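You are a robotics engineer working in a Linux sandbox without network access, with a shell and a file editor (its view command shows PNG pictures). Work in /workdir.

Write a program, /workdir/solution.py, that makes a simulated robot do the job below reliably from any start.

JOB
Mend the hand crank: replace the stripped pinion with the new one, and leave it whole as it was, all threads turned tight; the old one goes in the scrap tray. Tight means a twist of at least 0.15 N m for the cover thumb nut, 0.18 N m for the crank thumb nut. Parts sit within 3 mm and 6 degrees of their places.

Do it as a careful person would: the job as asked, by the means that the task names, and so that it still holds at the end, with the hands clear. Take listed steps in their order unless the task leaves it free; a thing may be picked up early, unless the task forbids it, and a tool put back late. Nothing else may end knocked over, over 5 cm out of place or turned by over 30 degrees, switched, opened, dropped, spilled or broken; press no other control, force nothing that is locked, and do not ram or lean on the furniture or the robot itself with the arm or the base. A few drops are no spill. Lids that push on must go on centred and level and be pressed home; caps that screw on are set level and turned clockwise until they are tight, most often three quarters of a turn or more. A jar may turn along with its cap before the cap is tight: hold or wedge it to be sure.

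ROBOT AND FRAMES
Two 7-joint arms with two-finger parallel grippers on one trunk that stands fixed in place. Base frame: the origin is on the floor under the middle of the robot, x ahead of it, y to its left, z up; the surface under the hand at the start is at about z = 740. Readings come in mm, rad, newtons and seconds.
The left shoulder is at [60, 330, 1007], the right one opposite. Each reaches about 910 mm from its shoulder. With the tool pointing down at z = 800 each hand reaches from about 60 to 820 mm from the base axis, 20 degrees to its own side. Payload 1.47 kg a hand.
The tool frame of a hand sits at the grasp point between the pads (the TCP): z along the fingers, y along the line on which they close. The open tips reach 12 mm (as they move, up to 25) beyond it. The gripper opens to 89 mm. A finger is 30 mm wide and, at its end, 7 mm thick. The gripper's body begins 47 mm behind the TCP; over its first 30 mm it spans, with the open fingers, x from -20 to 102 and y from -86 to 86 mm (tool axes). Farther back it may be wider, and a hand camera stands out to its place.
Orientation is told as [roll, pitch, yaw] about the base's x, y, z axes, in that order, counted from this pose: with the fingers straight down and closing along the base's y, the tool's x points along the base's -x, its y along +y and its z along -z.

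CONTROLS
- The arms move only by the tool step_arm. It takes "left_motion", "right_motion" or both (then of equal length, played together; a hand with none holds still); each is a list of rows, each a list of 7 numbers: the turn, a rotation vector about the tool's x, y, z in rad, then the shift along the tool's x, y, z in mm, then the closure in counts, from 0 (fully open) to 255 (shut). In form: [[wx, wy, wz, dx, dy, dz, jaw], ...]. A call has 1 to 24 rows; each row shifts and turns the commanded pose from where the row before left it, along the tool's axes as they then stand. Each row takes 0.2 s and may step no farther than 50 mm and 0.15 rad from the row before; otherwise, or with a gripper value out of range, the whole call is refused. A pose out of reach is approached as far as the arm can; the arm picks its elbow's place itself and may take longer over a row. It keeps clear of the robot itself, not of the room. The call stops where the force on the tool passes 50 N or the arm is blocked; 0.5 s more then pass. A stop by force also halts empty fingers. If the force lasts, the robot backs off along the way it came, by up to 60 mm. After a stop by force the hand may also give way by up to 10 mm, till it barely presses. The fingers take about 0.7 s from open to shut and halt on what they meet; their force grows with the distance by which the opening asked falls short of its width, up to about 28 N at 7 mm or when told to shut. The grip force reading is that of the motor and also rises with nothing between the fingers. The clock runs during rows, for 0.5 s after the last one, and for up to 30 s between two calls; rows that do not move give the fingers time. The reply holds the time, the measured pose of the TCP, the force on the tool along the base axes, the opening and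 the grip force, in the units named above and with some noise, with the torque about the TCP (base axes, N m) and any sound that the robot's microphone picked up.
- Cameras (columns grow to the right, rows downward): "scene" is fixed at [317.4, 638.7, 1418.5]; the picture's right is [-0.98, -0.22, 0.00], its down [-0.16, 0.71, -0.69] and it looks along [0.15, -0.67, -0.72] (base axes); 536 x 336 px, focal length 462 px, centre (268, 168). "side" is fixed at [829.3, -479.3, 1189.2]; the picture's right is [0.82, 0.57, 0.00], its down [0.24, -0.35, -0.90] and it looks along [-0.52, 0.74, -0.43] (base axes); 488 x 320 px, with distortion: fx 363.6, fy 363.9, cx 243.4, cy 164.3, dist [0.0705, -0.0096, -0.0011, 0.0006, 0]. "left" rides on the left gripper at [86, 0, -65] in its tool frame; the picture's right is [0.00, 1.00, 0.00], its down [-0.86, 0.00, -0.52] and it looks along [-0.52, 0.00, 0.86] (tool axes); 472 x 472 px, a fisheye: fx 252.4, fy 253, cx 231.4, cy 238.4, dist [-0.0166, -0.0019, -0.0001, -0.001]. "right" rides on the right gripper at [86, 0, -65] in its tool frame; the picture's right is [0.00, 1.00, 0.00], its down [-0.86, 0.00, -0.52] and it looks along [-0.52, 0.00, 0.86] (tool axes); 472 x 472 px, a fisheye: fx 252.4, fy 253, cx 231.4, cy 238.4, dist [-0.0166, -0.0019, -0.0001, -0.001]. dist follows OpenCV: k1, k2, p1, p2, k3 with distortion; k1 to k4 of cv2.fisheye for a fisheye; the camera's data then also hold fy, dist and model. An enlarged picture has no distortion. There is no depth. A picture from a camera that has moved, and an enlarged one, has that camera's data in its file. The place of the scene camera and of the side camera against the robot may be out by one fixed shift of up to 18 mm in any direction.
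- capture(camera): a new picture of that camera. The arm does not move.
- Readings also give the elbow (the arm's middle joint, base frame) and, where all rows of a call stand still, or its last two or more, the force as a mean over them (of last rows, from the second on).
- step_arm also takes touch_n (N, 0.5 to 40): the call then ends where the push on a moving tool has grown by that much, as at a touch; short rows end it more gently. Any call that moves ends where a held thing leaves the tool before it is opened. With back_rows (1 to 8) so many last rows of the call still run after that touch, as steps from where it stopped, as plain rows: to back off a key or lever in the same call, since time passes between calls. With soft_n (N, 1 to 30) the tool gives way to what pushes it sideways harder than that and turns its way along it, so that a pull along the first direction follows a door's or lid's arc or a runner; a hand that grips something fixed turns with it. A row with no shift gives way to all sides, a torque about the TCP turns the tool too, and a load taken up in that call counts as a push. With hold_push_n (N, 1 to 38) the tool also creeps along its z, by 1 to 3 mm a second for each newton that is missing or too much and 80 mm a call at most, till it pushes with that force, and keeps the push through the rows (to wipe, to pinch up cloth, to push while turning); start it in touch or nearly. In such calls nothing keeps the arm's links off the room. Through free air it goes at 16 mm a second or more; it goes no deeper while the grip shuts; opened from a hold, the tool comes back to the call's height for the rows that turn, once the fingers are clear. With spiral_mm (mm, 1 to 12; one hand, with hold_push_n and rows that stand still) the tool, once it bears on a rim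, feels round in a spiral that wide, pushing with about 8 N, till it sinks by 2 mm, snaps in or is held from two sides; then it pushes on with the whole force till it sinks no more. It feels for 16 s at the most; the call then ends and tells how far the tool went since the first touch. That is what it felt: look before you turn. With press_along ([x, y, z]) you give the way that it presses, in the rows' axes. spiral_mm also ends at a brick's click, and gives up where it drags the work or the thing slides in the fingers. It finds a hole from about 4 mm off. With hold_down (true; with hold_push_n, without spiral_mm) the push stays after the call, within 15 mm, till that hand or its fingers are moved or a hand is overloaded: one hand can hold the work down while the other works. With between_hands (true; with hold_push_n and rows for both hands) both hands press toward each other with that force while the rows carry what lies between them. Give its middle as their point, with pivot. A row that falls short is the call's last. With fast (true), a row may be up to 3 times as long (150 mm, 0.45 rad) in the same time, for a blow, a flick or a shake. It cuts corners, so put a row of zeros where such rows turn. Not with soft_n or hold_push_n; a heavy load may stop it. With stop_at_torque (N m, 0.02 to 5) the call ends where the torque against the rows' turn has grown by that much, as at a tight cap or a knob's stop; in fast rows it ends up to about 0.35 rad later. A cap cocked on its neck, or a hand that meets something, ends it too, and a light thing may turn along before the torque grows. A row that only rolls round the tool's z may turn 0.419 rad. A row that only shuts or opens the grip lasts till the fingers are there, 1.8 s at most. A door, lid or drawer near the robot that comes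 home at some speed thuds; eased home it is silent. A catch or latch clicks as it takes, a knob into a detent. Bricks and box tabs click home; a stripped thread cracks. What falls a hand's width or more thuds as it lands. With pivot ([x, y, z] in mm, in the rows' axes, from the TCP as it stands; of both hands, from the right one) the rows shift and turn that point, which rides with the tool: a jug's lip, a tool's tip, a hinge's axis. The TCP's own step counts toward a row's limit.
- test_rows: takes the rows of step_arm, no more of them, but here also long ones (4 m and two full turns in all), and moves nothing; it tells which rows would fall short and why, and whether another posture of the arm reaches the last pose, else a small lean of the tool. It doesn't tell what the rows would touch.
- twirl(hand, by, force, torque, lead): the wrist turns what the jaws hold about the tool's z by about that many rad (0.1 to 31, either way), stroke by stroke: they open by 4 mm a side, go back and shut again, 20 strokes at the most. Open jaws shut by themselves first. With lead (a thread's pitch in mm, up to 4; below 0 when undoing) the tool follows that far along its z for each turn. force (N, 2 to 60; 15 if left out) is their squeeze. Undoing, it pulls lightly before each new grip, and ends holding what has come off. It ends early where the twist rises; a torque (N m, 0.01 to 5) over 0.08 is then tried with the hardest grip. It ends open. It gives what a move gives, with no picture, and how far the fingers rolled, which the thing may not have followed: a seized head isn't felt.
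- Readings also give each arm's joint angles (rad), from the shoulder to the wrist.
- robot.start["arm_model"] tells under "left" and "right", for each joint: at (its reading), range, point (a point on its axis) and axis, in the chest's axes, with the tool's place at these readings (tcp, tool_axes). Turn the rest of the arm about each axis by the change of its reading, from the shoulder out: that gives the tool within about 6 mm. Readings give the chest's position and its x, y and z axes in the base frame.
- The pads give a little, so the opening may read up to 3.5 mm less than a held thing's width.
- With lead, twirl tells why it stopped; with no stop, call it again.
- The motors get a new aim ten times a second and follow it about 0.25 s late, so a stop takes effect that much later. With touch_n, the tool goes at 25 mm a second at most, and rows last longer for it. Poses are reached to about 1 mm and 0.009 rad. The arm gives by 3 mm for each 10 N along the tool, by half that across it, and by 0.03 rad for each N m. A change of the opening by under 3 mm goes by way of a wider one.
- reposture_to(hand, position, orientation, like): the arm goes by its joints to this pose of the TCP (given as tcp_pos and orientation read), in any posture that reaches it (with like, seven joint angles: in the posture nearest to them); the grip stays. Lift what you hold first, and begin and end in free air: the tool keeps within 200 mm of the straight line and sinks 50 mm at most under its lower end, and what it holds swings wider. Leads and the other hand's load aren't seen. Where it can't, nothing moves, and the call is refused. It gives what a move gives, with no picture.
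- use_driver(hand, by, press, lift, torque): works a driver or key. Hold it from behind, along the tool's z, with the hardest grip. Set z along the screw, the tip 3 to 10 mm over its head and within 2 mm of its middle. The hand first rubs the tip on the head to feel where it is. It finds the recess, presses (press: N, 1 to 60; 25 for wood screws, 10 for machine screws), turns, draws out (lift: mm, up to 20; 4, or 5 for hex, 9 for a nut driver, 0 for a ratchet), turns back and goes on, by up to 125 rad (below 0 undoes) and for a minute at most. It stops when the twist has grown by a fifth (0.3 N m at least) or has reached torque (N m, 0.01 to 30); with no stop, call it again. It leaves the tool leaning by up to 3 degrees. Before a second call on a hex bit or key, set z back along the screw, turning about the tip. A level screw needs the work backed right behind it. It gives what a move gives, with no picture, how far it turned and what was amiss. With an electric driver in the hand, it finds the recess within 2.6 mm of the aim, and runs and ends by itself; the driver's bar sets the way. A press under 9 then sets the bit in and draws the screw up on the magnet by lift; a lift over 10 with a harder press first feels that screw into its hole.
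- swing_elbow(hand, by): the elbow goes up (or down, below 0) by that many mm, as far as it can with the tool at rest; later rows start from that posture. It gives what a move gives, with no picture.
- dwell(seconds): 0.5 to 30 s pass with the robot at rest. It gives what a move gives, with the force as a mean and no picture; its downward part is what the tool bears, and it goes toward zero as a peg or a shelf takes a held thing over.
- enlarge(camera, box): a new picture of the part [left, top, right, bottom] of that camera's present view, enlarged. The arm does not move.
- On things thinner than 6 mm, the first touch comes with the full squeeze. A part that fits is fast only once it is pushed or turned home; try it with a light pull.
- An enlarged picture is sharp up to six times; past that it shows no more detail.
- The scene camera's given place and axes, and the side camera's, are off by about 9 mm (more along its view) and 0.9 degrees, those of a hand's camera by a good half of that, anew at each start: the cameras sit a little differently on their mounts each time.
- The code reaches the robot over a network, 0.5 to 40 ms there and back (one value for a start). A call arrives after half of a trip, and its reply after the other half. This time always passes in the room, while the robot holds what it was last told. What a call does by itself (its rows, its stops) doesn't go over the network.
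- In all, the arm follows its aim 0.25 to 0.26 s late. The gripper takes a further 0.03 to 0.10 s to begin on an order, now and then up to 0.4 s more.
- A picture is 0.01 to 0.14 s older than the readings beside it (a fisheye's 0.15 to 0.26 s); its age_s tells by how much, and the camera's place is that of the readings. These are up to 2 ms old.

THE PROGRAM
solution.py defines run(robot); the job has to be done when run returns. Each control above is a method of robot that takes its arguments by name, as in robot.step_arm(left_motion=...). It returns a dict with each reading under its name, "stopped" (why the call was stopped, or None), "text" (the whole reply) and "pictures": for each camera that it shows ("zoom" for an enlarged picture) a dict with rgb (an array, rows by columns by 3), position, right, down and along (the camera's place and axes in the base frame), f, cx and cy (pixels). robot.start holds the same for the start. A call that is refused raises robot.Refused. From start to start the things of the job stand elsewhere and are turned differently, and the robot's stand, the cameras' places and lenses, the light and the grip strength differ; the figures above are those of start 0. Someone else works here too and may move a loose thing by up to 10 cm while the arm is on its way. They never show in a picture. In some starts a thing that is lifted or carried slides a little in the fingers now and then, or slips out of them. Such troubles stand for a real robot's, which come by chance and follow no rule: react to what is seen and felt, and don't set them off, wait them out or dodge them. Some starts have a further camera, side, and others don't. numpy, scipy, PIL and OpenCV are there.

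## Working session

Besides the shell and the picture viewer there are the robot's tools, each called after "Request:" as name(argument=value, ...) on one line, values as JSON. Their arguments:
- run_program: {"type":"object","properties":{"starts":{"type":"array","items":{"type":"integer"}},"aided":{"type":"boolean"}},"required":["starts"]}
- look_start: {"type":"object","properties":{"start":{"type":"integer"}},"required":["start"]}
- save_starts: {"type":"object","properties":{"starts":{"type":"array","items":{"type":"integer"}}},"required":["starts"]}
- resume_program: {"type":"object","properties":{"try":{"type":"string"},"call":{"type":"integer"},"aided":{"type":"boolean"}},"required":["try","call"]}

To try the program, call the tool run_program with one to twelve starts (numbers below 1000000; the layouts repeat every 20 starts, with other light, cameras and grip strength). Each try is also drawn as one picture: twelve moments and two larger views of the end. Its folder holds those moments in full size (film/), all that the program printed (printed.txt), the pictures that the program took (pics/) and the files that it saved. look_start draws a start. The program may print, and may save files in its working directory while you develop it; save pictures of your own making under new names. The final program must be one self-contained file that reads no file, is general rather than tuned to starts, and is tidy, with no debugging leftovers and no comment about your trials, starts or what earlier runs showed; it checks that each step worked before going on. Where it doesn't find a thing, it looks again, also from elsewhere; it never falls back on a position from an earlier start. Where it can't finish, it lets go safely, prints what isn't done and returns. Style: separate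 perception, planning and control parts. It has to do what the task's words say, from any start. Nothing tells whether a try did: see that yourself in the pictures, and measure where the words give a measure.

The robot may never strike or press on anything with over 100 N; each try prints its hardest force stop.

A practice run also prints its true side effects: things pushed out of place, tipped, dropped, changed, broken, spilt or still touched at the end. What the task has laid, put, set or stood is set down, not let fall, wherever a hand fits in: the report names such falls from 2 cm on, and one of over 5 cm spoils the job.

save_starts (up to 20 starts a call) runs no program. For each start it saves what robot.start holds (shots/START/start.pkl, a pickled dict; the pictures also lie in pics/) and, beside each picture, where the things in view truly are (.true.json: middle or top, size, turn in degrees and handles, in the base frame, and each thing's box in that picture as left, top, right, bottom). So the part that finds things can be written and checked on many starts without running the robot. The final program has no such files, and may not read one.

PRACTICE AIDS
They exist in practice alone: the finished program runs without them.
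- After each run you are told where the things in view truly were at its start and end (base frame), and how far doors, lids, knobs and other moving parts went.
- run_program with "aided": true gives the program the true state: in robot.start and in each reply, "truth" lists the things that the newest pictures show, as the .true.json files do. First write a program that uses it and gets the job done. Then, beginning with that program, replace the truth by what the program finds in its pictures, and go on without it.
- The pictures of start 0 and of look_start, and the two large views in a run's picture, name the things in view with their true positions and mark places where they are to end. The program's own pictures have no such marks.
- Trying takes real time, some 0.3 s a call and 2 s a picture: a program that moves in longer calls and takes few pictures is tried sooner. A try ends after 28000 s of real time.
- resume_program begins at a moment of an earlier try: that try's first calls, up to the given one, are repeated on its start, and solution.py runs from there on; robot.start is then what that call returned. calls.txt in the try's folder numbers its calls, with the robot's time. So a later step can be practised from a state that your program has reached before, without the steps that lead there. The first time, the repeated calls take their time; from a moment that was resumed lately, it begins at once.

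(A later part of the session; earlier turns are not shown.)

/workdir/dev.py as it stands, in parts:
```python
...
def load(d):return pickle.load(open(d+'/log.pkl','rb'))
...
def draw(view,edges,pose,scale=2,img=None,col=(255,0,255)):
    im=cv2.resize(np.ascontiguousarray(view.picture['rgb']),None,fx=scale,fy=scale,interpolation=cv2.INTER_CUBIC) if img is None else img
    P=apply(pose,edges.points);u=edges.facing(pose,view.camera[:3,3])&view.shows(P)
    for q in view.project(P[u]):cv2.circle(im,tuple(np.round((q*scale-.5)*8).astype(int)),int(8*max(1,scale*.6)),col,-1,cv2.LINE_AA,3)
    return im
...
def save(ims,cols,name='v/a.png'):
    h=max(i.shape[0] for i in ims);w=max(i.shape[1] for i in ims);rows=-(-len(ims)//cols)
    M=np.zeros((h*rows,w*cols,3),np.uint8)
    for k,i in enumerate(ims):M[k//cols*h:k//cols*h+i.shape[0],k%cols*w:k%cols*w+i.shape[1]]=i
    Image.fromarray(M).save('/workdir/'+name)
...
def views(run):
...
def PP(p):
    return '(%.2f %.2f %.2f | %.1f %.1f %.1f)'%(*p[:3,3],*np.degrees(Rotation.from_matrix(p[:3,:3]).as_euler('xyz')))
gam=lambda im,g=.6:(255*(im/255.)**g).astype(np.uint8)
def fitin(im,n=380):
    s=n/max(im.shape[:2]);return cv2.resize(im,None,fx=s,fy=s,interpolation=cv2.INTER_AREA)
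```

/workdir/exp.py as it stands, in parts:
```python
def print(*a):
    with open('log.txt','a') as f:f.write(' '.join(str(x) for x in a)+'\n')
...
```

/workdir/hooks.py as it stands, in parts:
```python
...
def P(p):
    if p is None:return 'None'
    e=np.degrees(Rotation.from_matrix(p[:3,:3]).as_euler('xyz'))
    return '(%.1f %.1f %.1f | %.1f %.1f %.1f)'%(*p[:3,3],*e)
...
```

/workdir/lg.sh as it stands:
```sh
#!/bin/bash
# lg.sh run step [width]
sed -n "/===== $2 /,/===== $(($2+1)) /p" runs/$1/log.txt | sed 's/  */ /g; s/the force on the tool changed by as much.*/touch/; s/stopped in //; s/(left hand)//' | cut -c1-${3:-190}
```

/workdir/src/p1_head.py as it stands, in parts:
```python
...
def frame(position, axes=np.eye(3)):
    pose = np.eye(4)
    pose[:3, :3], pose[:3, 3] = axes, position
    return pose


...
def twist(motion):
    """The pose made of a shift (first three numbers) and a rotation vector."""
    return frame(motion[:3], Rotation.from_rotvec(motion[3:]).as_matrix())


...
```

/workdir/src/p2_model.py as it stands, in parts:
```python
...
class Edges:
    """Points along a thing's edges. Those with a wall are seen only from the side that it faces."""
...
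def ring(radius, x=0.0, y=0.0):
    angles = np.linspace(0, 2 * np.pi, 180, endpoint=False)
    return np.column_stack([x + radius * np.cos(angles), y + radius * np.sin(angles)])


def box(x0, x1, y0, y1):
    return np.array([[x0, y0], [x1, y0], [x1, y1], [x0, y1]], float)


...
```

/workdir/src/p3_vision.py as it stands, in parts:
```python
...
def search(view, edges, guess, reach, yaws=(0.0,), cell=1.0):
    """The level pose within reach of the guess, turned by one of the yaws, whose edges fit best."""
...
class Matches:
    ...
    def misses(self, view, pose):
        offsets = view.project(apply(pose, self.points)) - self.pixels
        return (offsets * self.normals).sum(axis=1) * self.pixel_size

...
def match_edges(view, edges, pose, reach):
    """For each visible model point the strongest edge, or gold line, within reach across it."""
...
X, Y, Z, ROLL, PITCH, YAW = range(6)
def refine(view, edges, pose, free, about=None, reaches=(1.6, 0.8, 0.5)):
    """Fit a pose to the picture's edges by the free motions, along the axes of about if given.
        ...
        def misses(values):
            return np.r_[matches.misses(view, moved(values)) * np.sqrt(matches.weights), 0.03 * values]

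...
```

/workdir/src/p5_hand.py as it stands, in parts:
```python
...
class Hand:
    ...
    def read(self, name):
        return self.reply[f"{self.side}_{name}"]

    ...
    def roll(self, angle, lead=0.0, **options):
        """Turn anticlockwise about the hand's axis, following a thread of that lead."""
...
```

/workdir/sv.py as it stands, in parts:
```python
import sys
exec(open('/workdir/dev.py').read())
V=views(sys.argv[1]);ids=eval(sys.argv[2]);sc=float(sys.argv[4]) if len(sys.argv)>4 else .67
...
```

```bash
cd /workdir && cat > fitm.py <<'E'
exec(open('/workdir/dev.py').read())
import sys
_cnt={};_k=[0]
def ol(corners,z,n,wall=0,line=False,weight=1.0,closed=True):
    c=np.vstack([corners,corners[:1]]) if closed else np.asarray(corners,float)
    L=np.r_[0,np.cumsum(np.linalg.norm(np.diff(c,axis=0),axis=1))];s=(np.arange(n)+.5)*L[-1]/n
    at=lambda s:np.column_stack([np.interp(s,L,x) for x in c.T]+[np.full(n,float(z))])
    t=at(s+.01)-at(s-.01);t/=np.linalg.norm(t,axis=1,keepdims=True)
    return Edges(at(s),t,wall*np.cross(t,[0,0,1]),np.full(n,line),np.full(n,weight))
def ci(r,z,n=40,x=0,y=0,**k):return ol(ring(r,x,y),z,n,**k)
def arc(r,x,y,a0,a1):
    a=np.radians(np.linspace(a0,a1,60));return np.column_stack([x+r*np.cos(a),y+r*np.sin(a)])
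def egg(r0,r1,d=48):
    a=np.degrees(np.arccos((r0-r1)/d));return np.vstack([arc(r1,d,0,-a,a),arc(r0,0,0,a,360-a)])
def sub(e,keep):return Edges(*(f[keep] for f in vars(e).values()))
def mirror(e):
    m=np.array([1,-1,1]);return e+Edges(e.points*m,e.tangents*m,e.walls*m,e.lines,e.weights)
def ear(p,z):
    a=np.arctan2(41,46.1-p['ear_x']);d=np.array([np.cos(a),np.sin(a)]);n=np.array([d[1],-d[0]]);c=np.array([p['sx'],p['sy']]);r=p['ear_r'];A=np.degrees(a)
    return mirror(ol(np.vstack([c+r*n-16*d,arc(r,*c,A-90,A+90),c-r*n-11*d]),z,26,closed=False))
E0=ol(egg(41.7,18.7),0,140);K0=(E0.points[:,0]<30)|(E0.points[:,0]>52)
def gearo(p):
    a=(np.arange(18)[:,None]*np.pi/9+np.array([-p['wr']/p['root'],-p['wt']/p['tip'],p['wt']/p['tip'],p['wr']/p['root']])).ravel();r=np.tile([p['root'],p['tip'],p['tip'],p['root']],18)
    c=np.column_stack([r*np.cos(a),r*np.sin(a)]);n=np.roll(c,-1,0);t=(n-c)/np.linalg.norm(n-c,axis=1,keepdims=True)
    return Edges(np.column_stack([(c+n)/2,np.full(72,p['pz'])]),np.column_stack([t,np.zeros(72)]),np.zeros((72,3)),np.zeros(72,bool),np.ones(72))
def plate(p):
    e=ol(box(-44,85,-50,50),16,150);P=e.points.copy()
    P[e.points[:,0]>84.99,0]=p['pl_x1'];P[e.points[:,0]<-43.99,0]=p['pl_x0'];s=abs(e.points[:,1])>49.99;P[s,1]=np.sign(P[s,1])*p['pl_y'];P[:,2]=p['pl_z']
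    keep=(e.points[:,0]>-43)|(abs(e.points[:,1])>25);e.points=P;return sub(e,keep)
M=dict(
 pinion=lambda p:dict(teeth=gearo(p),hub=ci(p['ph'],16),bore=ci(p['pb'],16,30),ch=ci(p['pc'],p['pcz'],wall=1)),
 knut=lambda p:dict(top=ci(p['kt'],14,72),hole=ci(p['kh'],14,30),ch=ci(p['kr'],p['kcz'],72,wall=1),bot=ci(p['kr'],p['kbz'],72,wall=1)),
 cnut=lambda p:dict(top=ci(p['ct'],14,72),hole=ci(p['chh'],14,30),ch=ci(p['cr'],p['ccz'],72,wall=1),bot=ci(p['cr'],p['cbz'],72,wall=1)),
 cover=lambda p:dict(gold=ol(egg(p['g0'],p['g1']),p['gz'],120,line=True,weight=2),out=sub(ol(egg(p['o0'],p['o1']),24,140),K0),ear=ear(p,p['ez']),eh=mirror(ci(p['eh'],p['ez'],16,p['sx'],p['sy'])),bore=ci(p['bb'],p['bz']),boss=ci(p['bt'],p['bz'])),
 arm=lambda p:dict(hub=ci(p['ah'],16),bore=ci(p['ab'],16,24),cw=ol([[11,-p['aw']],[p['ax'],-p['aw']],[p['ax'],p['aw']],[11,p['aw']]],p['az'],40,closed=False),
    blade=mirror(ol([[-14,p['b0']],[-60,p['b1']]],p['blz'],20,closed=False)),handle=ci(p['hr'],p['hz'],24,p['hx'])),
 body=lambda p:dict(plate=plate(p),cast=sub(ol(egg(p['k0'],p['k1']),p['kz'],140),K0&(E0.points[:,0]>-36)),ear=ear(p,p['kz']),washer=ci(p['wa'],p['waz'],30,48),pin=ci(p['pin'],p['pinz'],20,p['pinx']),
    stud=mirror(ci(p['st'],p['stz'],20,p['sx'],p['sy'])),axle=ci(p['axr'],88,24),hub=ci(p['hb'],p['hbz']),rim=ci(p['rim'],p['rimz'],60)))
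prm=dict(tip=13.3,root=10.6,wt=.6,wr=1.15,pz=12,ph=7.2,pb=4,pc=8,pcz=15.2,kt=12.7,kh=4.3,kr=13.4,kcz=13.2,kbz=4,ct=11.7,chh=3.3,cr=12.4,ccz=13.2,cbz=4,
 g0=36.4,g1=13.4,gz=24,o0=41.7,o1=18.5,ez=23.5,ear_x=36.5,ear_r=8.3,sx=46.1,sy=41,eh=3.6,bb=11,bt=16,bz=34,
 ah=12.2,ab=4.4,aw=12,ax=32,az=14,b0=9.6,b1=7.9,blz=13,hr=7.5,hz=63,hx=-72,
 pl_x0=-44,pl_x1=85,pl_y=50,pl_z=16,k0=41.5,k1=18.5,kz=24,wa=6.8,waz=26,pin=2.4,pinz=41.5,pinx=48,st=2.3,stz=57,axr=3.2,hb=9,hbz=60,rim=30.5,rimz=36)
try:prm.update(pickle.load(open('/workdir/prm.pkl','rb')))
except Exception:pass
def whole(kind,p=None):
    e=None
    for x in M[kind](p or prm).values():e=x if e is None else e+x
    return e
def joint(groups,free_prm,mounts=None,reaches=(1.,.6,.4),prior=.05):
    # groups: dict(kind,views,pose,free); mounts: {run:4x4} are fitted if given
    runs=list(mounts or {})
    for reach in reaches:
        Ms=[]
        for gi,g in enumerate(groups):
            for v in g['views']:
                if v.run in runs:v.mount=mounts[v.run]
                for k,e in M[g['kind']](prm).items():
                    mt=match_edges(v,e,g['pose'],reach)
                    if mt:Ms.append((gi,v,k,mt,cKDTree(e.points).query(mt.points)[1]))
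        off=np.cumsum([0]+[len(g['free']) for g in groups]);n0=off[-1];n1=n0+6*len(runs);U=np.array([1,1,1,.02,.02,.02])
        def state(x):
            p=dict(prm)
            for i,k in enumerate(free_prm):p[k]+=x[n1+i]
            ps=[]
            for g,o in zip(groups,off):
                m=np.zeros(6);m[list(g['free'])]=x[o:o+len(g['free'])];ax=g.get('about',np.eye(3));piv=frame(g['pose'][:3,3],ax)
                ps.append(piv@twist(m*U)@np.linalg.inv(piv)@g['pose'])
            return p,ps,{r:mounts[r]@twist(x[n0+6*i:n0+6*i+6]*[1,1,1,.005,.005,.005]) for i,r in enumerate(runs)}
        kinds={g['kind'] for g in groups}
        def res(x,split=False):
            p,ps,ms=state(x);E={k:M[k](p) for k in kinds};r=[]
            for gi,v,k,mt,ix in Ms:
                if v.run in ms:v.mount=ms[v.run]
                mt.points=E[groups[gi]['kind']][k].points[ix];r.append(mt.misses(v,ps[gi]))
            return r if split else np.concatenate(r+[prior*x])
        x=np.zeros(n1+len(free_prm));r=res(x);J=np.column_stack([(res(x+1e-3*e)-r)/1e-3 for e in np.eye(len(x))])
        for k in range(8):
            r=res(x);w=1/np.sqrt(1+(r/(reach/3))**2);x-=np.linalg.lstsq(J*w[:,None],r*w,rcond=None)[0]
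        rr=res(x,True);p,ps,ms=state(x);prm.update(p)
        for g,q in zip(groups,ps):g['pose']=q
        if mounts:mounts.update(ms)
    for kind in kinds:
        print(kind,{k:(round(float(np.median(np.abs(np.concatenate(L)))),3),sum(map(len,L))) for k in M[kind](prm) for L in [[q for q,m in zip(rr,Ms) if m[2]==k and groups[m[0]]['kind']==kind]] if L})
    print({k:round(float(prm[k]),2) for k in free_prm})
E
cat > f1.py <<'E'
exec(open('/workdir/fitm.py').read())
V=views('018_start5');d=V[33].d;G=[]
for kind,pose in (('knut',d['loose'][0]),('cnut',d['loose'][2]),('pinion',d['loose'][6]),('cover',d['loose'][4]),('arm',d['loose'][1]),('body',d['body'])):
    vs=[v for v in V.values() if v.tag.startswith(kind)];E=whole(kind)
    top=[v for v in vs if v.tag.endswith('0')][1 if kind!='body' else 2]
    p,s=search(top,E,pose,8,np.radians(np.arange(-10,11,1.)) if kind not in('knut','cnut') else (0,),cell=.5);p,q=refine(top,E,p,(X,Y,YAW) if kind[1:]!='nut' else (X,Y))
    if kind=='arm':p=p@twist([0,0,0,0,-.05,0])
    print(kind,PP(p),s,q)
    G.append(dict(kind=kind,views=vs,pose=p,free=(X,Y,Z) if kind[1:]=='nut' else (X,Y,Z,PITCH,YAW) if kind=='arm' else (X,Y,Z,YAW),about=p[:3,:3]))
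mounts={'018_start5':V[33].mount}
joint(G,[],None,(2,1.2))
joint(G,list(prm),mounts,(1.5,1,.7,.5,.4))
for g in G:print(g['kind'],PP(g['pose']))
print(PP(mounts['018_start5']),PP(d['mount']))
pickle.dump(prm,open('prm1.pkl','wb'))
ims=[]
for g in G:
    for v in ([g['views'][0],g['views'][2]] if len(g['views'])==4 else [g['views'][0],g['views'][len(g['views'])//2]]):
        v.picture['rgb']=gam(v.picture['rgb']);ims.append(fitin(draw(v,whole(g['kind']),g['pose'],2),390))
save(ims,4)
E
time python3 f1.py
```

```text
knut (453.36 231.68 750.12 | 0.0 0.0 139.7) 0.8851102992082454 0.5784313725490197
cnut (472.35 -9.07 750.12 | 0.0 0.0 164.1) 0.8809712249625822 0.49019607843137253
pinion (420.74 -68.76 750.12 | 0.0 0.0 -5.8) 0.7799767433617362 1.0
cover (497.55 453.46 750.12 | 0.0 0.0 -77.3) 0.8001082287019404 0.8333333333333334
arm (534.99 292.16 750.12 | 0.0 -2.9 -121.9) 0.6708125431053668 0.7559523809523809
body (541.02 149.46 750.12 | 0.0 0.0 -122.5) 0.4928470023278123 0.4435483870967742
knut {'top': (0.408, 288), 'hole': (0.061, 120), 'ch': (0.127, 81), 'bot': (0.456, 80)}
body {'plate': (0.679, 717), 'cast': (0.369, 689), 'ear': (0.173, 464), 'washer': (0.334, 266), 'pin': (0.169, 195), 'stud': (0.422, 338), 'axle': (0.216, 212), 'hub': (0.213, 323), 'rim': (0.311, 401)}
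cnut {'top': (0.387, 286), 'hole': (0.092, 120), 'ch': (0.139, 83), 'bot': (0.383, 82)}
arm {'hub': (0.319, 334), 'bore': (0.199, 192), 'cw': (0.222, 318), 'blade': (0.225, 325), 'handle': (0.6, 136)}
cover {'gold': (0.108, 480), 'out': (0.226, 472), 'ear': (0.178, 208), 'eh': (0.145, 128), 'bore': (0.251, 159), 'boss': (0.541, 146)}
pinion {'teeth': (0.109, 288), 'hub': (0.211, 157), 'bore': (0.099, 120), 'ch': (0.142, 48)}
{}
knut {'top': (0.11, 279), 'hole': (0.073, 120), 'ch': (0.099, 81), 'bot': (0.092, 81)}
body {'plate': (0.136, 733), 'cast': (0.09, 642), 'ear': (0.063, 437), 'washer': (0.089, 249), 'pin': (0.061, 193), 'stud': (0.063, 328), 'axle': (0.056, 202), 'hub': (0.089, 300), 'rim': (0.092, 394)}
cnut {'top': (0.113, 280), 'hole': (0.062, 120), 'ch': (0.102, 83), 'bot': (0.101, 83)}
arm {'hub': (0.092, 308), 'bore': (0.081, 187), 'cw': (0.083, 307), 'blade': (0.044, 316), 'handle': (0.059, 175)}
cover {'gold': (0.058, 480), 'out': (0.102, 467), 'ear': (0.107, 206), 'eh': (0.12, 124), 'bore': (0.096, 157), 'boss': (0.094, 137)}
pinion {'teeth': (0.061, 288), 'hub': (0.077, 151), 'bore': (0.061, 120), 'ch': (0.048, 48)}
{'tip': 13.31, 'root': 10.71, 'wt': 0.61, 'wr': 1.16, 'pz': 11.96, 'ph': 6.99, 'pb': 4.0, 'pc': 8.07, 'pcz': 15.13, 'kt': 12.27, 'kh': 4.26, 'kr': 13.19, 'kcz': 12.86, 'kbz': 4.86, 'ct': 11.33, 'chh': 3.27, 'cr': 12.14, 'ccz': 12.68, 'cbz': 4.65, 'g0': 36.42, 'g1': 13.45, 'gz': 24.31, 'o0': 41.87, 'o1': 18.88, 'ez': 23.96, 'ear_x': 36.05, 'ear_r': 8.46, 'sx': 45.94, 'sy': 40.94, 'eh': 3.51, 'bb': 10.74, 'bt': 15.47, 'bz': 35.07, 'ah': 11.99, 'ab': 4.25, 'aw': 11.88, 'ax': 31.86, 'az': 16.07, 'b0': 9.56, 'b1': 8.31, 'blz': 12.0, 'hr': 8.01, 'hz': 61.16, 'hx': -71.85, 'pl_x0': -43.52, 'pl_x1': 83.66, 'pl_y': 49.76, 'pl_z': 15.25, 'k0': 41.86, 'k1':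 18.87, 'kz': 24.0, 'wa': 7.08, 'waz': 26.04, 'pin': 2.44, 'pinz': 42.1, 'pinx': 47.92, 'st': 1.98, 'stz': 58.03, 'axr': 2.99, 'hb': 8.81, 'hbz': 60.0, 'rim': 30.87, 'rimz': 35.88}
knut (453.07 231.83 751.87 | 0.0 0.0 139.7)
cnut (472.01 -8.84 751.99 | 0.0 0.0 164.1)
pinion (420.85 -68.55 752.01 | 0.0 0.0 -5.8)
cover (497.47 453.33 750.78 | 0.0 0.0 -77.4)
arm (534.32 291.35 752.73 | -0.0 -4.3 -121.9)
body (540.92 150.06 751.98 | 0.0 0.0 -122.3)
(0.48 -0.88 7.41 | -0.1 -0.4 0.6) (0.64 -1.73 8.11 | -0.2 -0.5 0.6)
real	0m55.938s
user	0m55.925s
sys	0m0.752s
```

View /workdir/v/a.png

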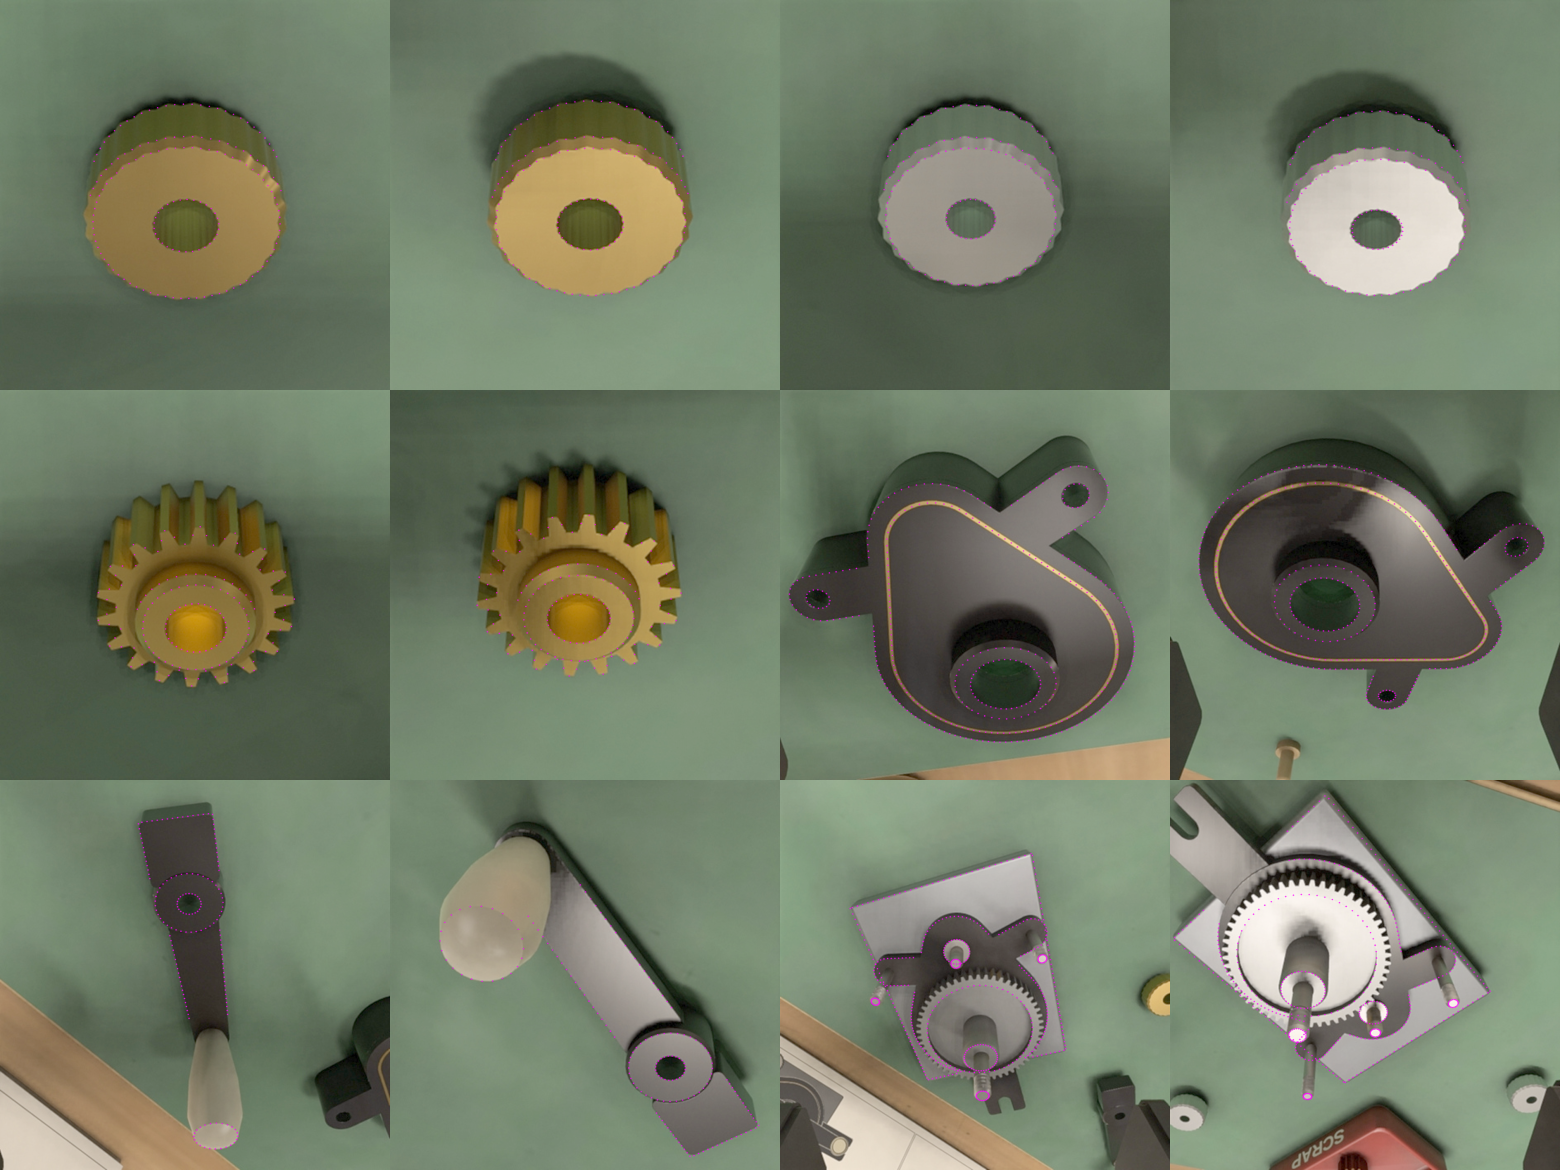

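```bash
cd /workdir && ./lg.sh 017_start1 1 330 | grep -v "< \(search\|refine\)" | sed -n '9,16p;30,60p' | cut -c1-400; echo; for s in 2 3 4 5 9 13 19; do ./lg.sh 017_start$s 1 400| grep -m1 "'fast'" | cut -c1-170;  ./lg.sh 017_start$s 1 500| grep "twirl" | sed 's/{.*}//' | cut -c1-400; done
```

```text
 53.2 #37 . l rows3 [342.5, 102.3, 878.3] [0.0, -0.005, -0.239] F [0.6, 0.7, 1.3] Tz 0.02 w 38.3 j [ 0.72 -0.23 -0.04 -2.69] 
 54.3 #38 . l rows2 {'touch_n': 4.0} [343.8, 103.3, 863.3] [0.0, -0.002, -0.239] F [0.9, -0.4, 0.8] Tz 0.02 w 38.3 j [ 0.72 -0.2 -0.04 -2.7 ] 
 55.2 #39 . l rows2 {'touch_n': 4.0} [344.3, 103.0, 856.1] [0.0, -0.002, -0.248] F [0.4, 0.0, -0.4] Tz -0.02 w 38.3 j [ 0.72 -0.18 -0.05 -2.7 ] 
 55.2 #39 > spot CRANK_NUT (344.1 103.2 825.4 | 0.0 0.0 -73.9) 3 0.06
 56.2 #41 < spot = (345.4 102.9 825.4 | 0.0 0.0 -73.9)
 56.2 #41 < reach_for = (344.1 103.2 825.4 | 0.0 0.0 -73.9)
 56.2 #41 > spin CRANK_NUT 38 5.20 -0.11
 57.3 #42 . l rows1 [344.2, 102.7, 856.3] [0.0, -0.002, -0.246] F [-0.5, -1.0, -0.3] Tz 0.01 w 26.8 j [ 0.72 -0.18 -0.05 -2.7 ] 
 87.0 #56 . l rows1 [344.0, 103.6, 861.8] [-0.002, 0.0, -1.213] F [0.2, -0.3, 0.3] Tz 0.0 w 33.5 j [ 0.1 -0.22 0.58 2.46] 
 90.2 #57 . l rows13 {'fast': False} [344.6, 103.4, 862.2] [0.004, -0.001, -0.138] F [-0.3, 0.0, 0.9] Tz 0.02 w 33.5 j [ 0.66 -0.19 0.02 -2.6 ] 
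 91.2 #58 . l rows1 [344.6, 102.9, 862.3] [0.002, -0.004, -0.131] F [0.0, -1.7, -0.1] Tz 0.01 w 26.9 j [ 0.65 -0.19 0.02 -2.6 ] 
 94.4 #59 . l rows13 {'fast': True} [344.5, 102.5, 863.4] [0.002, -0.002, -1.213] F [1.5, -4.3, -0.2] Tz -0.01 w 26.9 j [ 0.08 -0.23 0.6 2.46] 
 95.7 #60 . l rows1 [344.4, 102.6, 863.3] [0.004, -0.002, -1.21] F [0.6, -0.7, -0.4] Tz 0.01 w 33.6 j [ 0.08 -0.23 0.6 2.47] 
 98.9 #61 . l rows13 {'fast': False} [344.3, 103.2, 862.9] [-0.001, -0.002, -0.141] F [0.2, 0.3, 0.3] Tz -0.01 w 33.6 j [ 0.65 -0.19 0.02 -2.61] 
 99.8 #62 . l rows1 [344.3, 103.1, 863.0] [-0.001, -0.003, -0.132] F [0.6, -0.4, -0.5] Tz -0.05 w 27.0 j [ 0.65 -0.19 0.02 -2.6 ] 
 102.9 #63 . l rows13 {'fast': True} [344.4, 102.9, 863.8] [-0.002, -0.002, -1.218] F [0.4, -3.7, -2.8] Tz -0.02 w 27.0 j [ 0.07 -0.23 0.6 2.45] 
 104.2 #64 . l rows1 [344.4, 102.9, 863.8] [-0.004, -0.002, -1.215] F [0.2, 0.1, -0.5] Tz -0.01 w 33.4 j [ 0.08 -0.23 0.6 2.45] 
 107.3 #65 . l rows13 {'fast': False} [344.2, 103.9, 863.7] [0.005, 0.002, -0.138] F [-0.7, 1.2, 0.6] Tz 0.0 w 33.4 j [ 0.65 -0.19 0.02 -2.61] 
 108.3 #66 . l rows1 [344.8, 102.8, 864.0] [0.003, 0.002, -0.138] F [0.1, -2.2, 0.4] Tz -0.04 w 26.7 j [ 0.65 -0.19 0.02 -2.61] 
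 111.4 #67 . l rows13 {'fast': True} [344.1, 102.5, 865.0] [0.002, -0.006, -1.213] F [2.3, -1.8, -3.1] Tz -0.02 w 26.7 j [ 0.08 -0.24 0.6 2.45] 
 112.7 #68 . l rows1 [344.2, 102.5, 865.1] [0.0, -0.004, -1.211] F [0.5, 0.1, 0.7] Tz 0.0 w 33.7 j [ 0.08 -0.24 0.6 2.45] 
 115.9 #69 . l rows13 {'fast': False} [344.2, 103.3, 865.1] [-0.001, -0.002, -0.14] F [0.3, 0.1, -0.5] Tz -0.01 w 33.7 j [ 0.65 -0.2 0.02 -2.61] 
 117.3 #70 . l rows1 [344.1, 103.1, 865.2] [-0.002, -0.003, -0.131] F [-0.2, -1.3, -0.1] Tz 0.02 w 26.9 j [ 0.65 -0.2 0.02 -2.6 ] 
 118.6 #71 . l rows4 {'fast': True} [344.1, 103.1, 865.5] [-0.002, -0.004, 1.358] F [0.7, 0.2, 0.5] Tz -0.01 w 26.9 j [ 0.5 -0.2 0.18 -1.14] 
 119.5 #72 . l rows1 [344.1, 103.2, 865.5] [0.0, -0.004, 1.36] F [-0.5, 0.5, -0.5] Tz 0.01 w 34.3 j [ 0.5 -0.2 0.18 -1.14] 
 120.6 #73 . l rows3 {'fast': False} [344.4, 103.5, 866.0] [0.0, -0.004, 2.471] F [0.0, 0.2, -0.7] Tz 0.03 w 34.3 j [ 0.38 -0.21 0.3 -0.06] 
 160.2 #74 . l twirl {'by': -31, 'lead': -1.25, 'force': 25} [343.9, 103.0, 867.5] [-0.004, 0.002, 3.012] F [0.2, 0.3, -0.3] Tz 0.0 w 40.5 j [ 0.05 -0.25 0.63 0.39] STOP it turns too hard, or the strokes slip, at about 0.36 N m 
 230.3 #75 . l twirl {'by': -31, 'lead': -1.25, 'force': 25} [343.8, 103.2, 868.8] [-0.007, -0.01, 1.871] F [-0.6, -0.3, 0.4] Tz 0.0 w 39.7 j [ 0.28 -0.22 0.4 -0.67] 
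 274.5 #76 . l twirl {'by': -31, 'lead': -1.25, 'force': 25} [342.7, 103.1, 870.0] [-0.012, 0.004, -2.964] F [-0.5, 0.0, -0.1] Tz 0.03 w 39.9 j [ 0.09 -0.25 0.59 0.72] STOP it turns too hard, or the strokes slip, at about 0.39 N m 
 327.1 #77 . l twirl {'by': -31, 'lead': -1.25, 'force': 25} [343.6, 103.1, 876.8] [0.002, 0.007, -0.342] F [-0.3, 0.2, -0.6] Tz -0.02 w 26.2 j [-0.51 -0.53 1.15 3. ] STOP it has come off its thread and is still held 
 327.8 #78 . l rows1 [343.5, 103.2, 876.7] [0.002, 0.007, -0.342] F [-0.2, 1.1, -1.2] Tz -0.02 w 26.2 j [-0.51 -0.53 1.15 3. ] 
 328.8 #79 > lift crank thumb nut (343.3 103.3 845.7 | -0.1 -0.4 160.4)
 329.9 #80 . l rows2 {'touch_n': 15} [343.7, 103.2, 891.9] [0.002, 0.005, -0.34] F [0.2, -0.5, -1.1] Tz -0.02 w 26.2 j [-0.53 -0.61 1.14 2.96] 
 329.9 #80 > park 
 329.9 #80 < parking left CRANK_NUT (0.0 0.0 -31.0 | 0.0 0.0 0.0) (343. = (464.0 162.0 749.4 | 0.0 0.0 115.5)
 329.9 #80 > set_down (464.0 162.0 749.4 | 0.0 0.0 115.5)
 332.2 #81 . l rows6 [464.1, 162.2, 882.1] [-0.002, -0.002, -1.124] F [0.0, 0.0, -1.0] Tz -0.03 w 26.2 j [-0.96 0.03 1.36 2.44] 
 333.3 #82 . l rows3 [465.6, 160.9, 785.4] [0.0, -0.002, -1.126] F [-3.3, 1.9, 13.4] Tz 0.01 w 26.2 j [-0.57 0.39 0.95 2.81] 
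 333.3 #82 > check_hold 

 62.6 #43 . l rows13 {'fast': True} [497.4, 215.2, 858.6] [0.0, 0.0, -0.798] F [1.3, 1.0, -3.9] Tz 0.01 w 26.6 j [ 0.52 0.1 -0.26 2.57] 
 128.2 #74 . l twirl  [497.7, 216.1, 872.3] [0.003, 0.002, -0.785] F [0.2, 0.2, 0.8] Tz 0.03 w 27.0 j [0.24 0.07 0.02 2.62] STOP it has come off its thread and is still held 
 62.5 #44 . l rows13 {'fast': True} [490.0, 310.5, 858.2] [0.0, 0.0, -0.586] F [1.1, 0.3, 0.3] Tz 0.03 w 26.8 j [ 0.33 0.03 -0.28 2.59] 
 128.4 #75 . l twirl  [490.7, 310.8, 872.2] [-0.002, -0.003, -0.569] F [0.6, -1.3, 0.3] Tz 0.0 w 26.7 j [0.04 0. 0. 2.61] STOP it has come off its thread and is still held 
 60.9 #43 . l rows13 {'fast': True} [641.3, 99.5, 858.6] [0.004, -0.002, -0.918] F [1.2, 1.7, 0.5] Tz 0.01 w 27.0 j [ 0.55 0.64 -0.22 2.51] 
 128.5 #74 . l twirl  [642.7, 98.7, 871.9] [0.004, -0.003, -0.555] F [0.0, -1.0, -1.6] Tz -0.01 w 26.5 j [ 0.6 0.64 -0.29 2.85] STOP it has come off its thread and is still held 
 59.9 #43 . l rows13 {'fast': True} [541.5, 149.1, 858.9] [0.0, 0.0, -0.897] F [-2.2, -2.1, 0.5] Tz 0.0 w 27.1 j [ 0.63 0.29 -0.29 2.53] 
 126.5 #74 . l twirl  [540.8, 149.6, 872.3] [0.0, 0.002, -0.704] F [-0.6, 0.6, -0.4] Tz 0.01 w 26.2 j [ 0.58 0.26 -0.23 2.74] STOP it has come off its thread and is still held 
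 64.6 #45 . l rows13 {'fast': True} [490.3, 313.9, 858.1] [0.003, 0.0, -0.574] F [-0.2, 2.0, -2.2] Tz 0.04 w 26.5 j [ 0.24 0.03 -0.2 2.6 ] 
 173.9 #76 . l twirl  [489.3, 313.9, 872.3] [0.0, -0.009, -0.569] F [0.0, 0.3, 0.4] Tz -0.03 w 26.7 j [ 0.04 -0. 0. 2.6 ] STOP it has come off its thread and is still held 
 64.2 #43 . l rows13 {'fast': True} [414.6, 15.7, 858.2] [0.0, -0.004, -1.264] F [-1.3, -3.0, -1.1] Tz 0.0 w 26.7 j [0.68 0.16 0.04 2.61] 
 130.4 #74 . l twirl  [414.6, 17.0, 870.9] [0.002, 0.002, -1.248] F [0.4, -0.5, -0.1] Tz 0.02 w 26.8 j [0.65 0.13 0.07 2.63] STOP it has come off its thread and is still held 
 64.1 #44 . l rows13 {'fast': True} [560.3, -7.4, 858.2] [0.0, -0.003, -1.136] F [0.3, 0.1, -0.6] Tz 0.05 w 26.7 j [ 0.64 0.55 -0.06 2.57] 
 144.7 #75 . l twirl  [560.8, -7.0, 870.9] [0.001, -0.002, -0.941] F [-0.1, -0.2, -0.8] Tz -0.02 w 26.9 j [ 0.72 0.54 -0.16 2.74] STOP it has come off its thread and is still held 
```

```bash
cd /workdir && ./lg.sh 017_start1 1 150 | grep "#4[2-9]\|#5[0-6]"; ./lg.sh 017_start9 1 220 | grep "twirl\|#4[4-9]" ; for s in 1 9 19 5; do for k in 3 4; do ./lg.sh 017_start$s $k 500| grep "twirl" | sed 's/{.*}//' | cut -c1-400; done; done; grep -n "twirl" runs/017_start1/calls.txt | head -3 | cut -c1-300; ls runs/017_start1/film
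```

```text
 57.3 #42 . l rows1 [344.2, 102.7, 856.3] [0.0, -0.002, -0.246] F [-0.5, -1.0, -0.3] Tz 0.01 w 26.8 j [ 0.72 -0.18 -0.05 -2.7 ] 
 60.4 #43 . l rows13 {'fast': True} [344.2, 102.6, 857.5] [0.0, -0.005, -1.211] F [-2.8, -4.6, -0.5] Tz -0.01 w 26.8 j [ 0.16 -0.21 0.52 2.49] 
 61.8 #44 . l rows1 [344.2, 102.6, 857.5] [0.0, -0.003, -1.211] F [-0.4, 0.1, -0.3] Tz 0.02 w 33.3 j [ 0.16 -0.21 0.52 2.49] 
 64.9 #45 . l rows13 {'fast': False} [344.6, 104.2, 857.3] [-0.002, 0.0, -0.141] F [-0.2, -0.1, 0.4] Tz -0.01 w 33.3 j [ 0.68 -0.18 -0.01 -2.61] 
 66.0 #46 . l rows1 [344.3, 102.7, 857.5] [-0.002, -0.002, -0.133] F [-0.3, -3.0, 0.6] Tz -0.04 w 26.4 j [ 0.68 -0.18 -0.01 -2.6 ] 
 69.1 #47 . l rows13 {'fast': True} [344.3, 102.6, 858.7] [-0.002, -0.002, -1.215] F [0.1, -3.7, -1.8] Tz 0.0 w 26.4 j [ 0.12 -0.21 0.55 2.47] 
 70.5 #48 . l rows1 [344.3, 102.6, 858.7] [-0.002, -0.002, -1.211] F [-0.4, -0.3, -0.4] Tz 0.0 w 33.4 j [ 0.12 -0.21 0.55 2.48] 
 73.6 #49 . l rows13 {'fast': False} [345.0, 103.2, 858.7] [0.002, -0.003, -0.134] F [0.2, -0.6, 0.4] Tz -0.03 w 33.4 j [ 0.66 -0.18 0.01 -2.6 ] 
 74.5 #50 . l rows1 [345.1, 102.7, 858.8] [0.002, -0.003, -0.134] F [-1.1, -2.7, -0.1] Tz 0.0 w 26.6 j [ 0.66 -0.18 0.01 -2.6 ] 
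 77.6 #51 . l rows13 {'fast': True} [344.4, 102.1, 859.9] [0.0, -0.002, -1.213] F [0.1, -2.6, -2.6] Tz -0.04 w 26.6 j [ 0.11 -0.22 0.57 2.47] 
 79.0 #52 . l rows1 [344.4, 102.1, 859.9] [0.0, -0.002, -1.211] F [0.2, -0.4, -0.1] Tz -0.01 w 34.0 j [ 0.11 -0.22 0.57 2.48] 
 82.1 #53 . l rows13 {'fast': False} [343.5, 103.5, 860.7] [-0.004, 0.0, -0.14] F [-0.2, -0.5, -0.3] Tz -0.04 w 34.0 j [ 0.67 -0.19 0. -2.61] 
 83.0 #54 . l rows1 [343.5, 103.0, 860.8] [-0.003, -0.002, -0.131] F [-0.6, -2.8, -0.3] Tz -0.03 w 27.1 j [ 0.67 -0.19 0.01 -2.6 ] 
 86.1 #55 . l rows13 {'fast': True} [344.1, 103.5, 861.9] [-0.002, 0.0, -1.213] F [0.3, -0.7, 0.1] Tz 0.05 w 27.1 j [ 0.1 -0.22 0.58 2.46] 
 87.0 #56 . l rows1 [344.0, 103.6, 861.8] [-0.002, 0.0, -1.213] F [0.2, -0.3, 0.3] Tz 0.0 w 33.5 j [ 0.1 -0.22 0.58 2.46] 
 61.5 #44 . l rows1 [490.2, 313.6, 857.1] [0.002, 0.002, 0.504] F [-0.4, 0.6, 0.3] Tz 0.07 w 26.5 j [ 0.2 0.04 -0.16 -2.6 ] 
 64.6 #45 . l rows13 {'fast': True} [490.3, 313.9, 858.1] [0.003, 0.0, -0.574] F [-0.2, 2.0, -2.2] Tz 0.04 w 26.5 j [ 0.24 0.03 -0.2 2.6 ] 
 65.6 #46 . l rows1 [490.5, 312.8, 859.5] [0.004, 0.0, -0.576] F [-0.6, -0.6, 0.1] Tz 0.03 w 33.7 j [ 0.24 0.03 -0.2 2.6 ] 
 68.7 #47 . l rows13 {'fast': False} [490.0, 313.1, 857.9] [-0.002, 0.0, 0.503] F [0.5, 0.4, -0.3] Tz -0.01 w 33.7 j [ 0.12 0.03 -0.08 -2.6 ] 
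 69.6 #48 . l rows1 [489.8, 313.3, 858.0] [-0.002, 0.0, 0.503] F [-1.2, 0.5, 0.4] Tz -0.01 w 26.5 j [ 0.12 0.03 -0.08 -2.6 ] 
 72.8 #49 . l rows13 {'fast': True} [490.2, 314.0, 859.0] [0.0, 0.002, -0.581] F [-1.0, 1.9, 0.1] Tz -0.02 w 26.5 j [ 0.17 0.03 -0.13 2.6 ] 
 173.9 #76 . l twirl {'by': -31, 'lead': -1.25, 'force': 25} [489.3, 313.9, 872.3] [0.0, -0.009, -0.569] F [0.0, 0.3, 0.4] Tz -0.03 w 26.7 j [ 0.04 -0. 0. 2.6 ] STOP it has come off its thread and is still held 
 467.8 #151 . l twirl  [396.5, 69.8, 842.2] [0.003, -0.002, -1.183] F [0.4, 0.2, -0.1] Tz -0.03 w 24.8 j [0.43 0.05 0.23 2.63] STOP it has come off its thread and is still held 
 570.6 #202 . l twirl  [317.8, 48.0, 842.4] [-0.001, -0.003, -0.475] F [-0.2, -0.4, -0.5] Tz 0.01 w 24.7 j [-0.58 -0.48 1.41 3. ] STOP it has come off its thread and is still held 
 304.3 #152 . l twirl  [501.3, 253.7, 842.4] [0.0, 0.003, -0.52] F [-0.3, -1.1, -0.2] Tz -0.01 w 24.6 j [ 0.28 0.12 -0.11 2.78] STOP it has come off its thread and is still held 
 408.2 #204 . l twirl  [431.9, 295.0, 842.7] [-0.005, 0.005, -0.621] F [0.0, -0.2, 0.3] Tz -0.01 w 24.2 j [-0.11 -0.11 0.2 2.58] STOP it has come off its thread and is still held 
 276.0 #151 . l twirl  [597.7, -55.2, 841.3] [0.003, -0.005, -0.794] F [-0.2, 0.1, -0.2] Tz 0.02 w 24.7 j [ 0.94 0.85 -0.5 2.76] STOP it has come off its thread and is still held 
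 381.7 #203 . l twirl  [516.4, -49.4, 842.6] [-0.002, 0.002, -0.695] F [0.0, -0.5, 0.1] Tz -0.03 w 25.0 j [ 1.06 0.59 -0.45 2.95] STOP it has come off its thread and is still held 
 254.5 #149 . l twirl  [550.5, 89.6, 843.5] [0.0, -0.002, -0.278] F [0.2, -0.2, -0.2] Tz -0.01 w 24.8 j [ 1.17 0.54 -0.81 3. ] STOP it has come off its thread and is still held 
 359.9 #201 . l twirl  [482.3, 133.0, 843.1] [-0.001, -0.003, -0.79] F [0.8, -0.7, -0.6] Tz 0.0 w 24.7 j [ 0.71 0.17 -0.28 2.73] STOP it has come off its thread and is still held 
74:74 160.2 s twirl
75:75 230.3 s twirl
76:76 274.5 s twirl
00_0s.png
01_17s.png
02_43s.png
03_60s.png
04_79s.png
05_104s.png
06_160s.png
07_345s.png
08_408s.png
09_493s.png
10_606s.png
11_676s.png
```

```bash
cd /workdir && python3 - <<'E'
exec(open('dev.py').read())
V=views('017_start1')
ims=[np.array(Image.open('runs/017_start1/film/'+f).convert('RGB')) for f in('03_60s.png','05_104s.png','06_160s.png')]
print(ims[0].shape)
ims=[fitin(i,520) for i in ims]+[fitin(gam(V[i].picture['rgb']),390) for i in (12,13,14)]
save(ims,3)
E
```

```text
(400, 640, 3)
```

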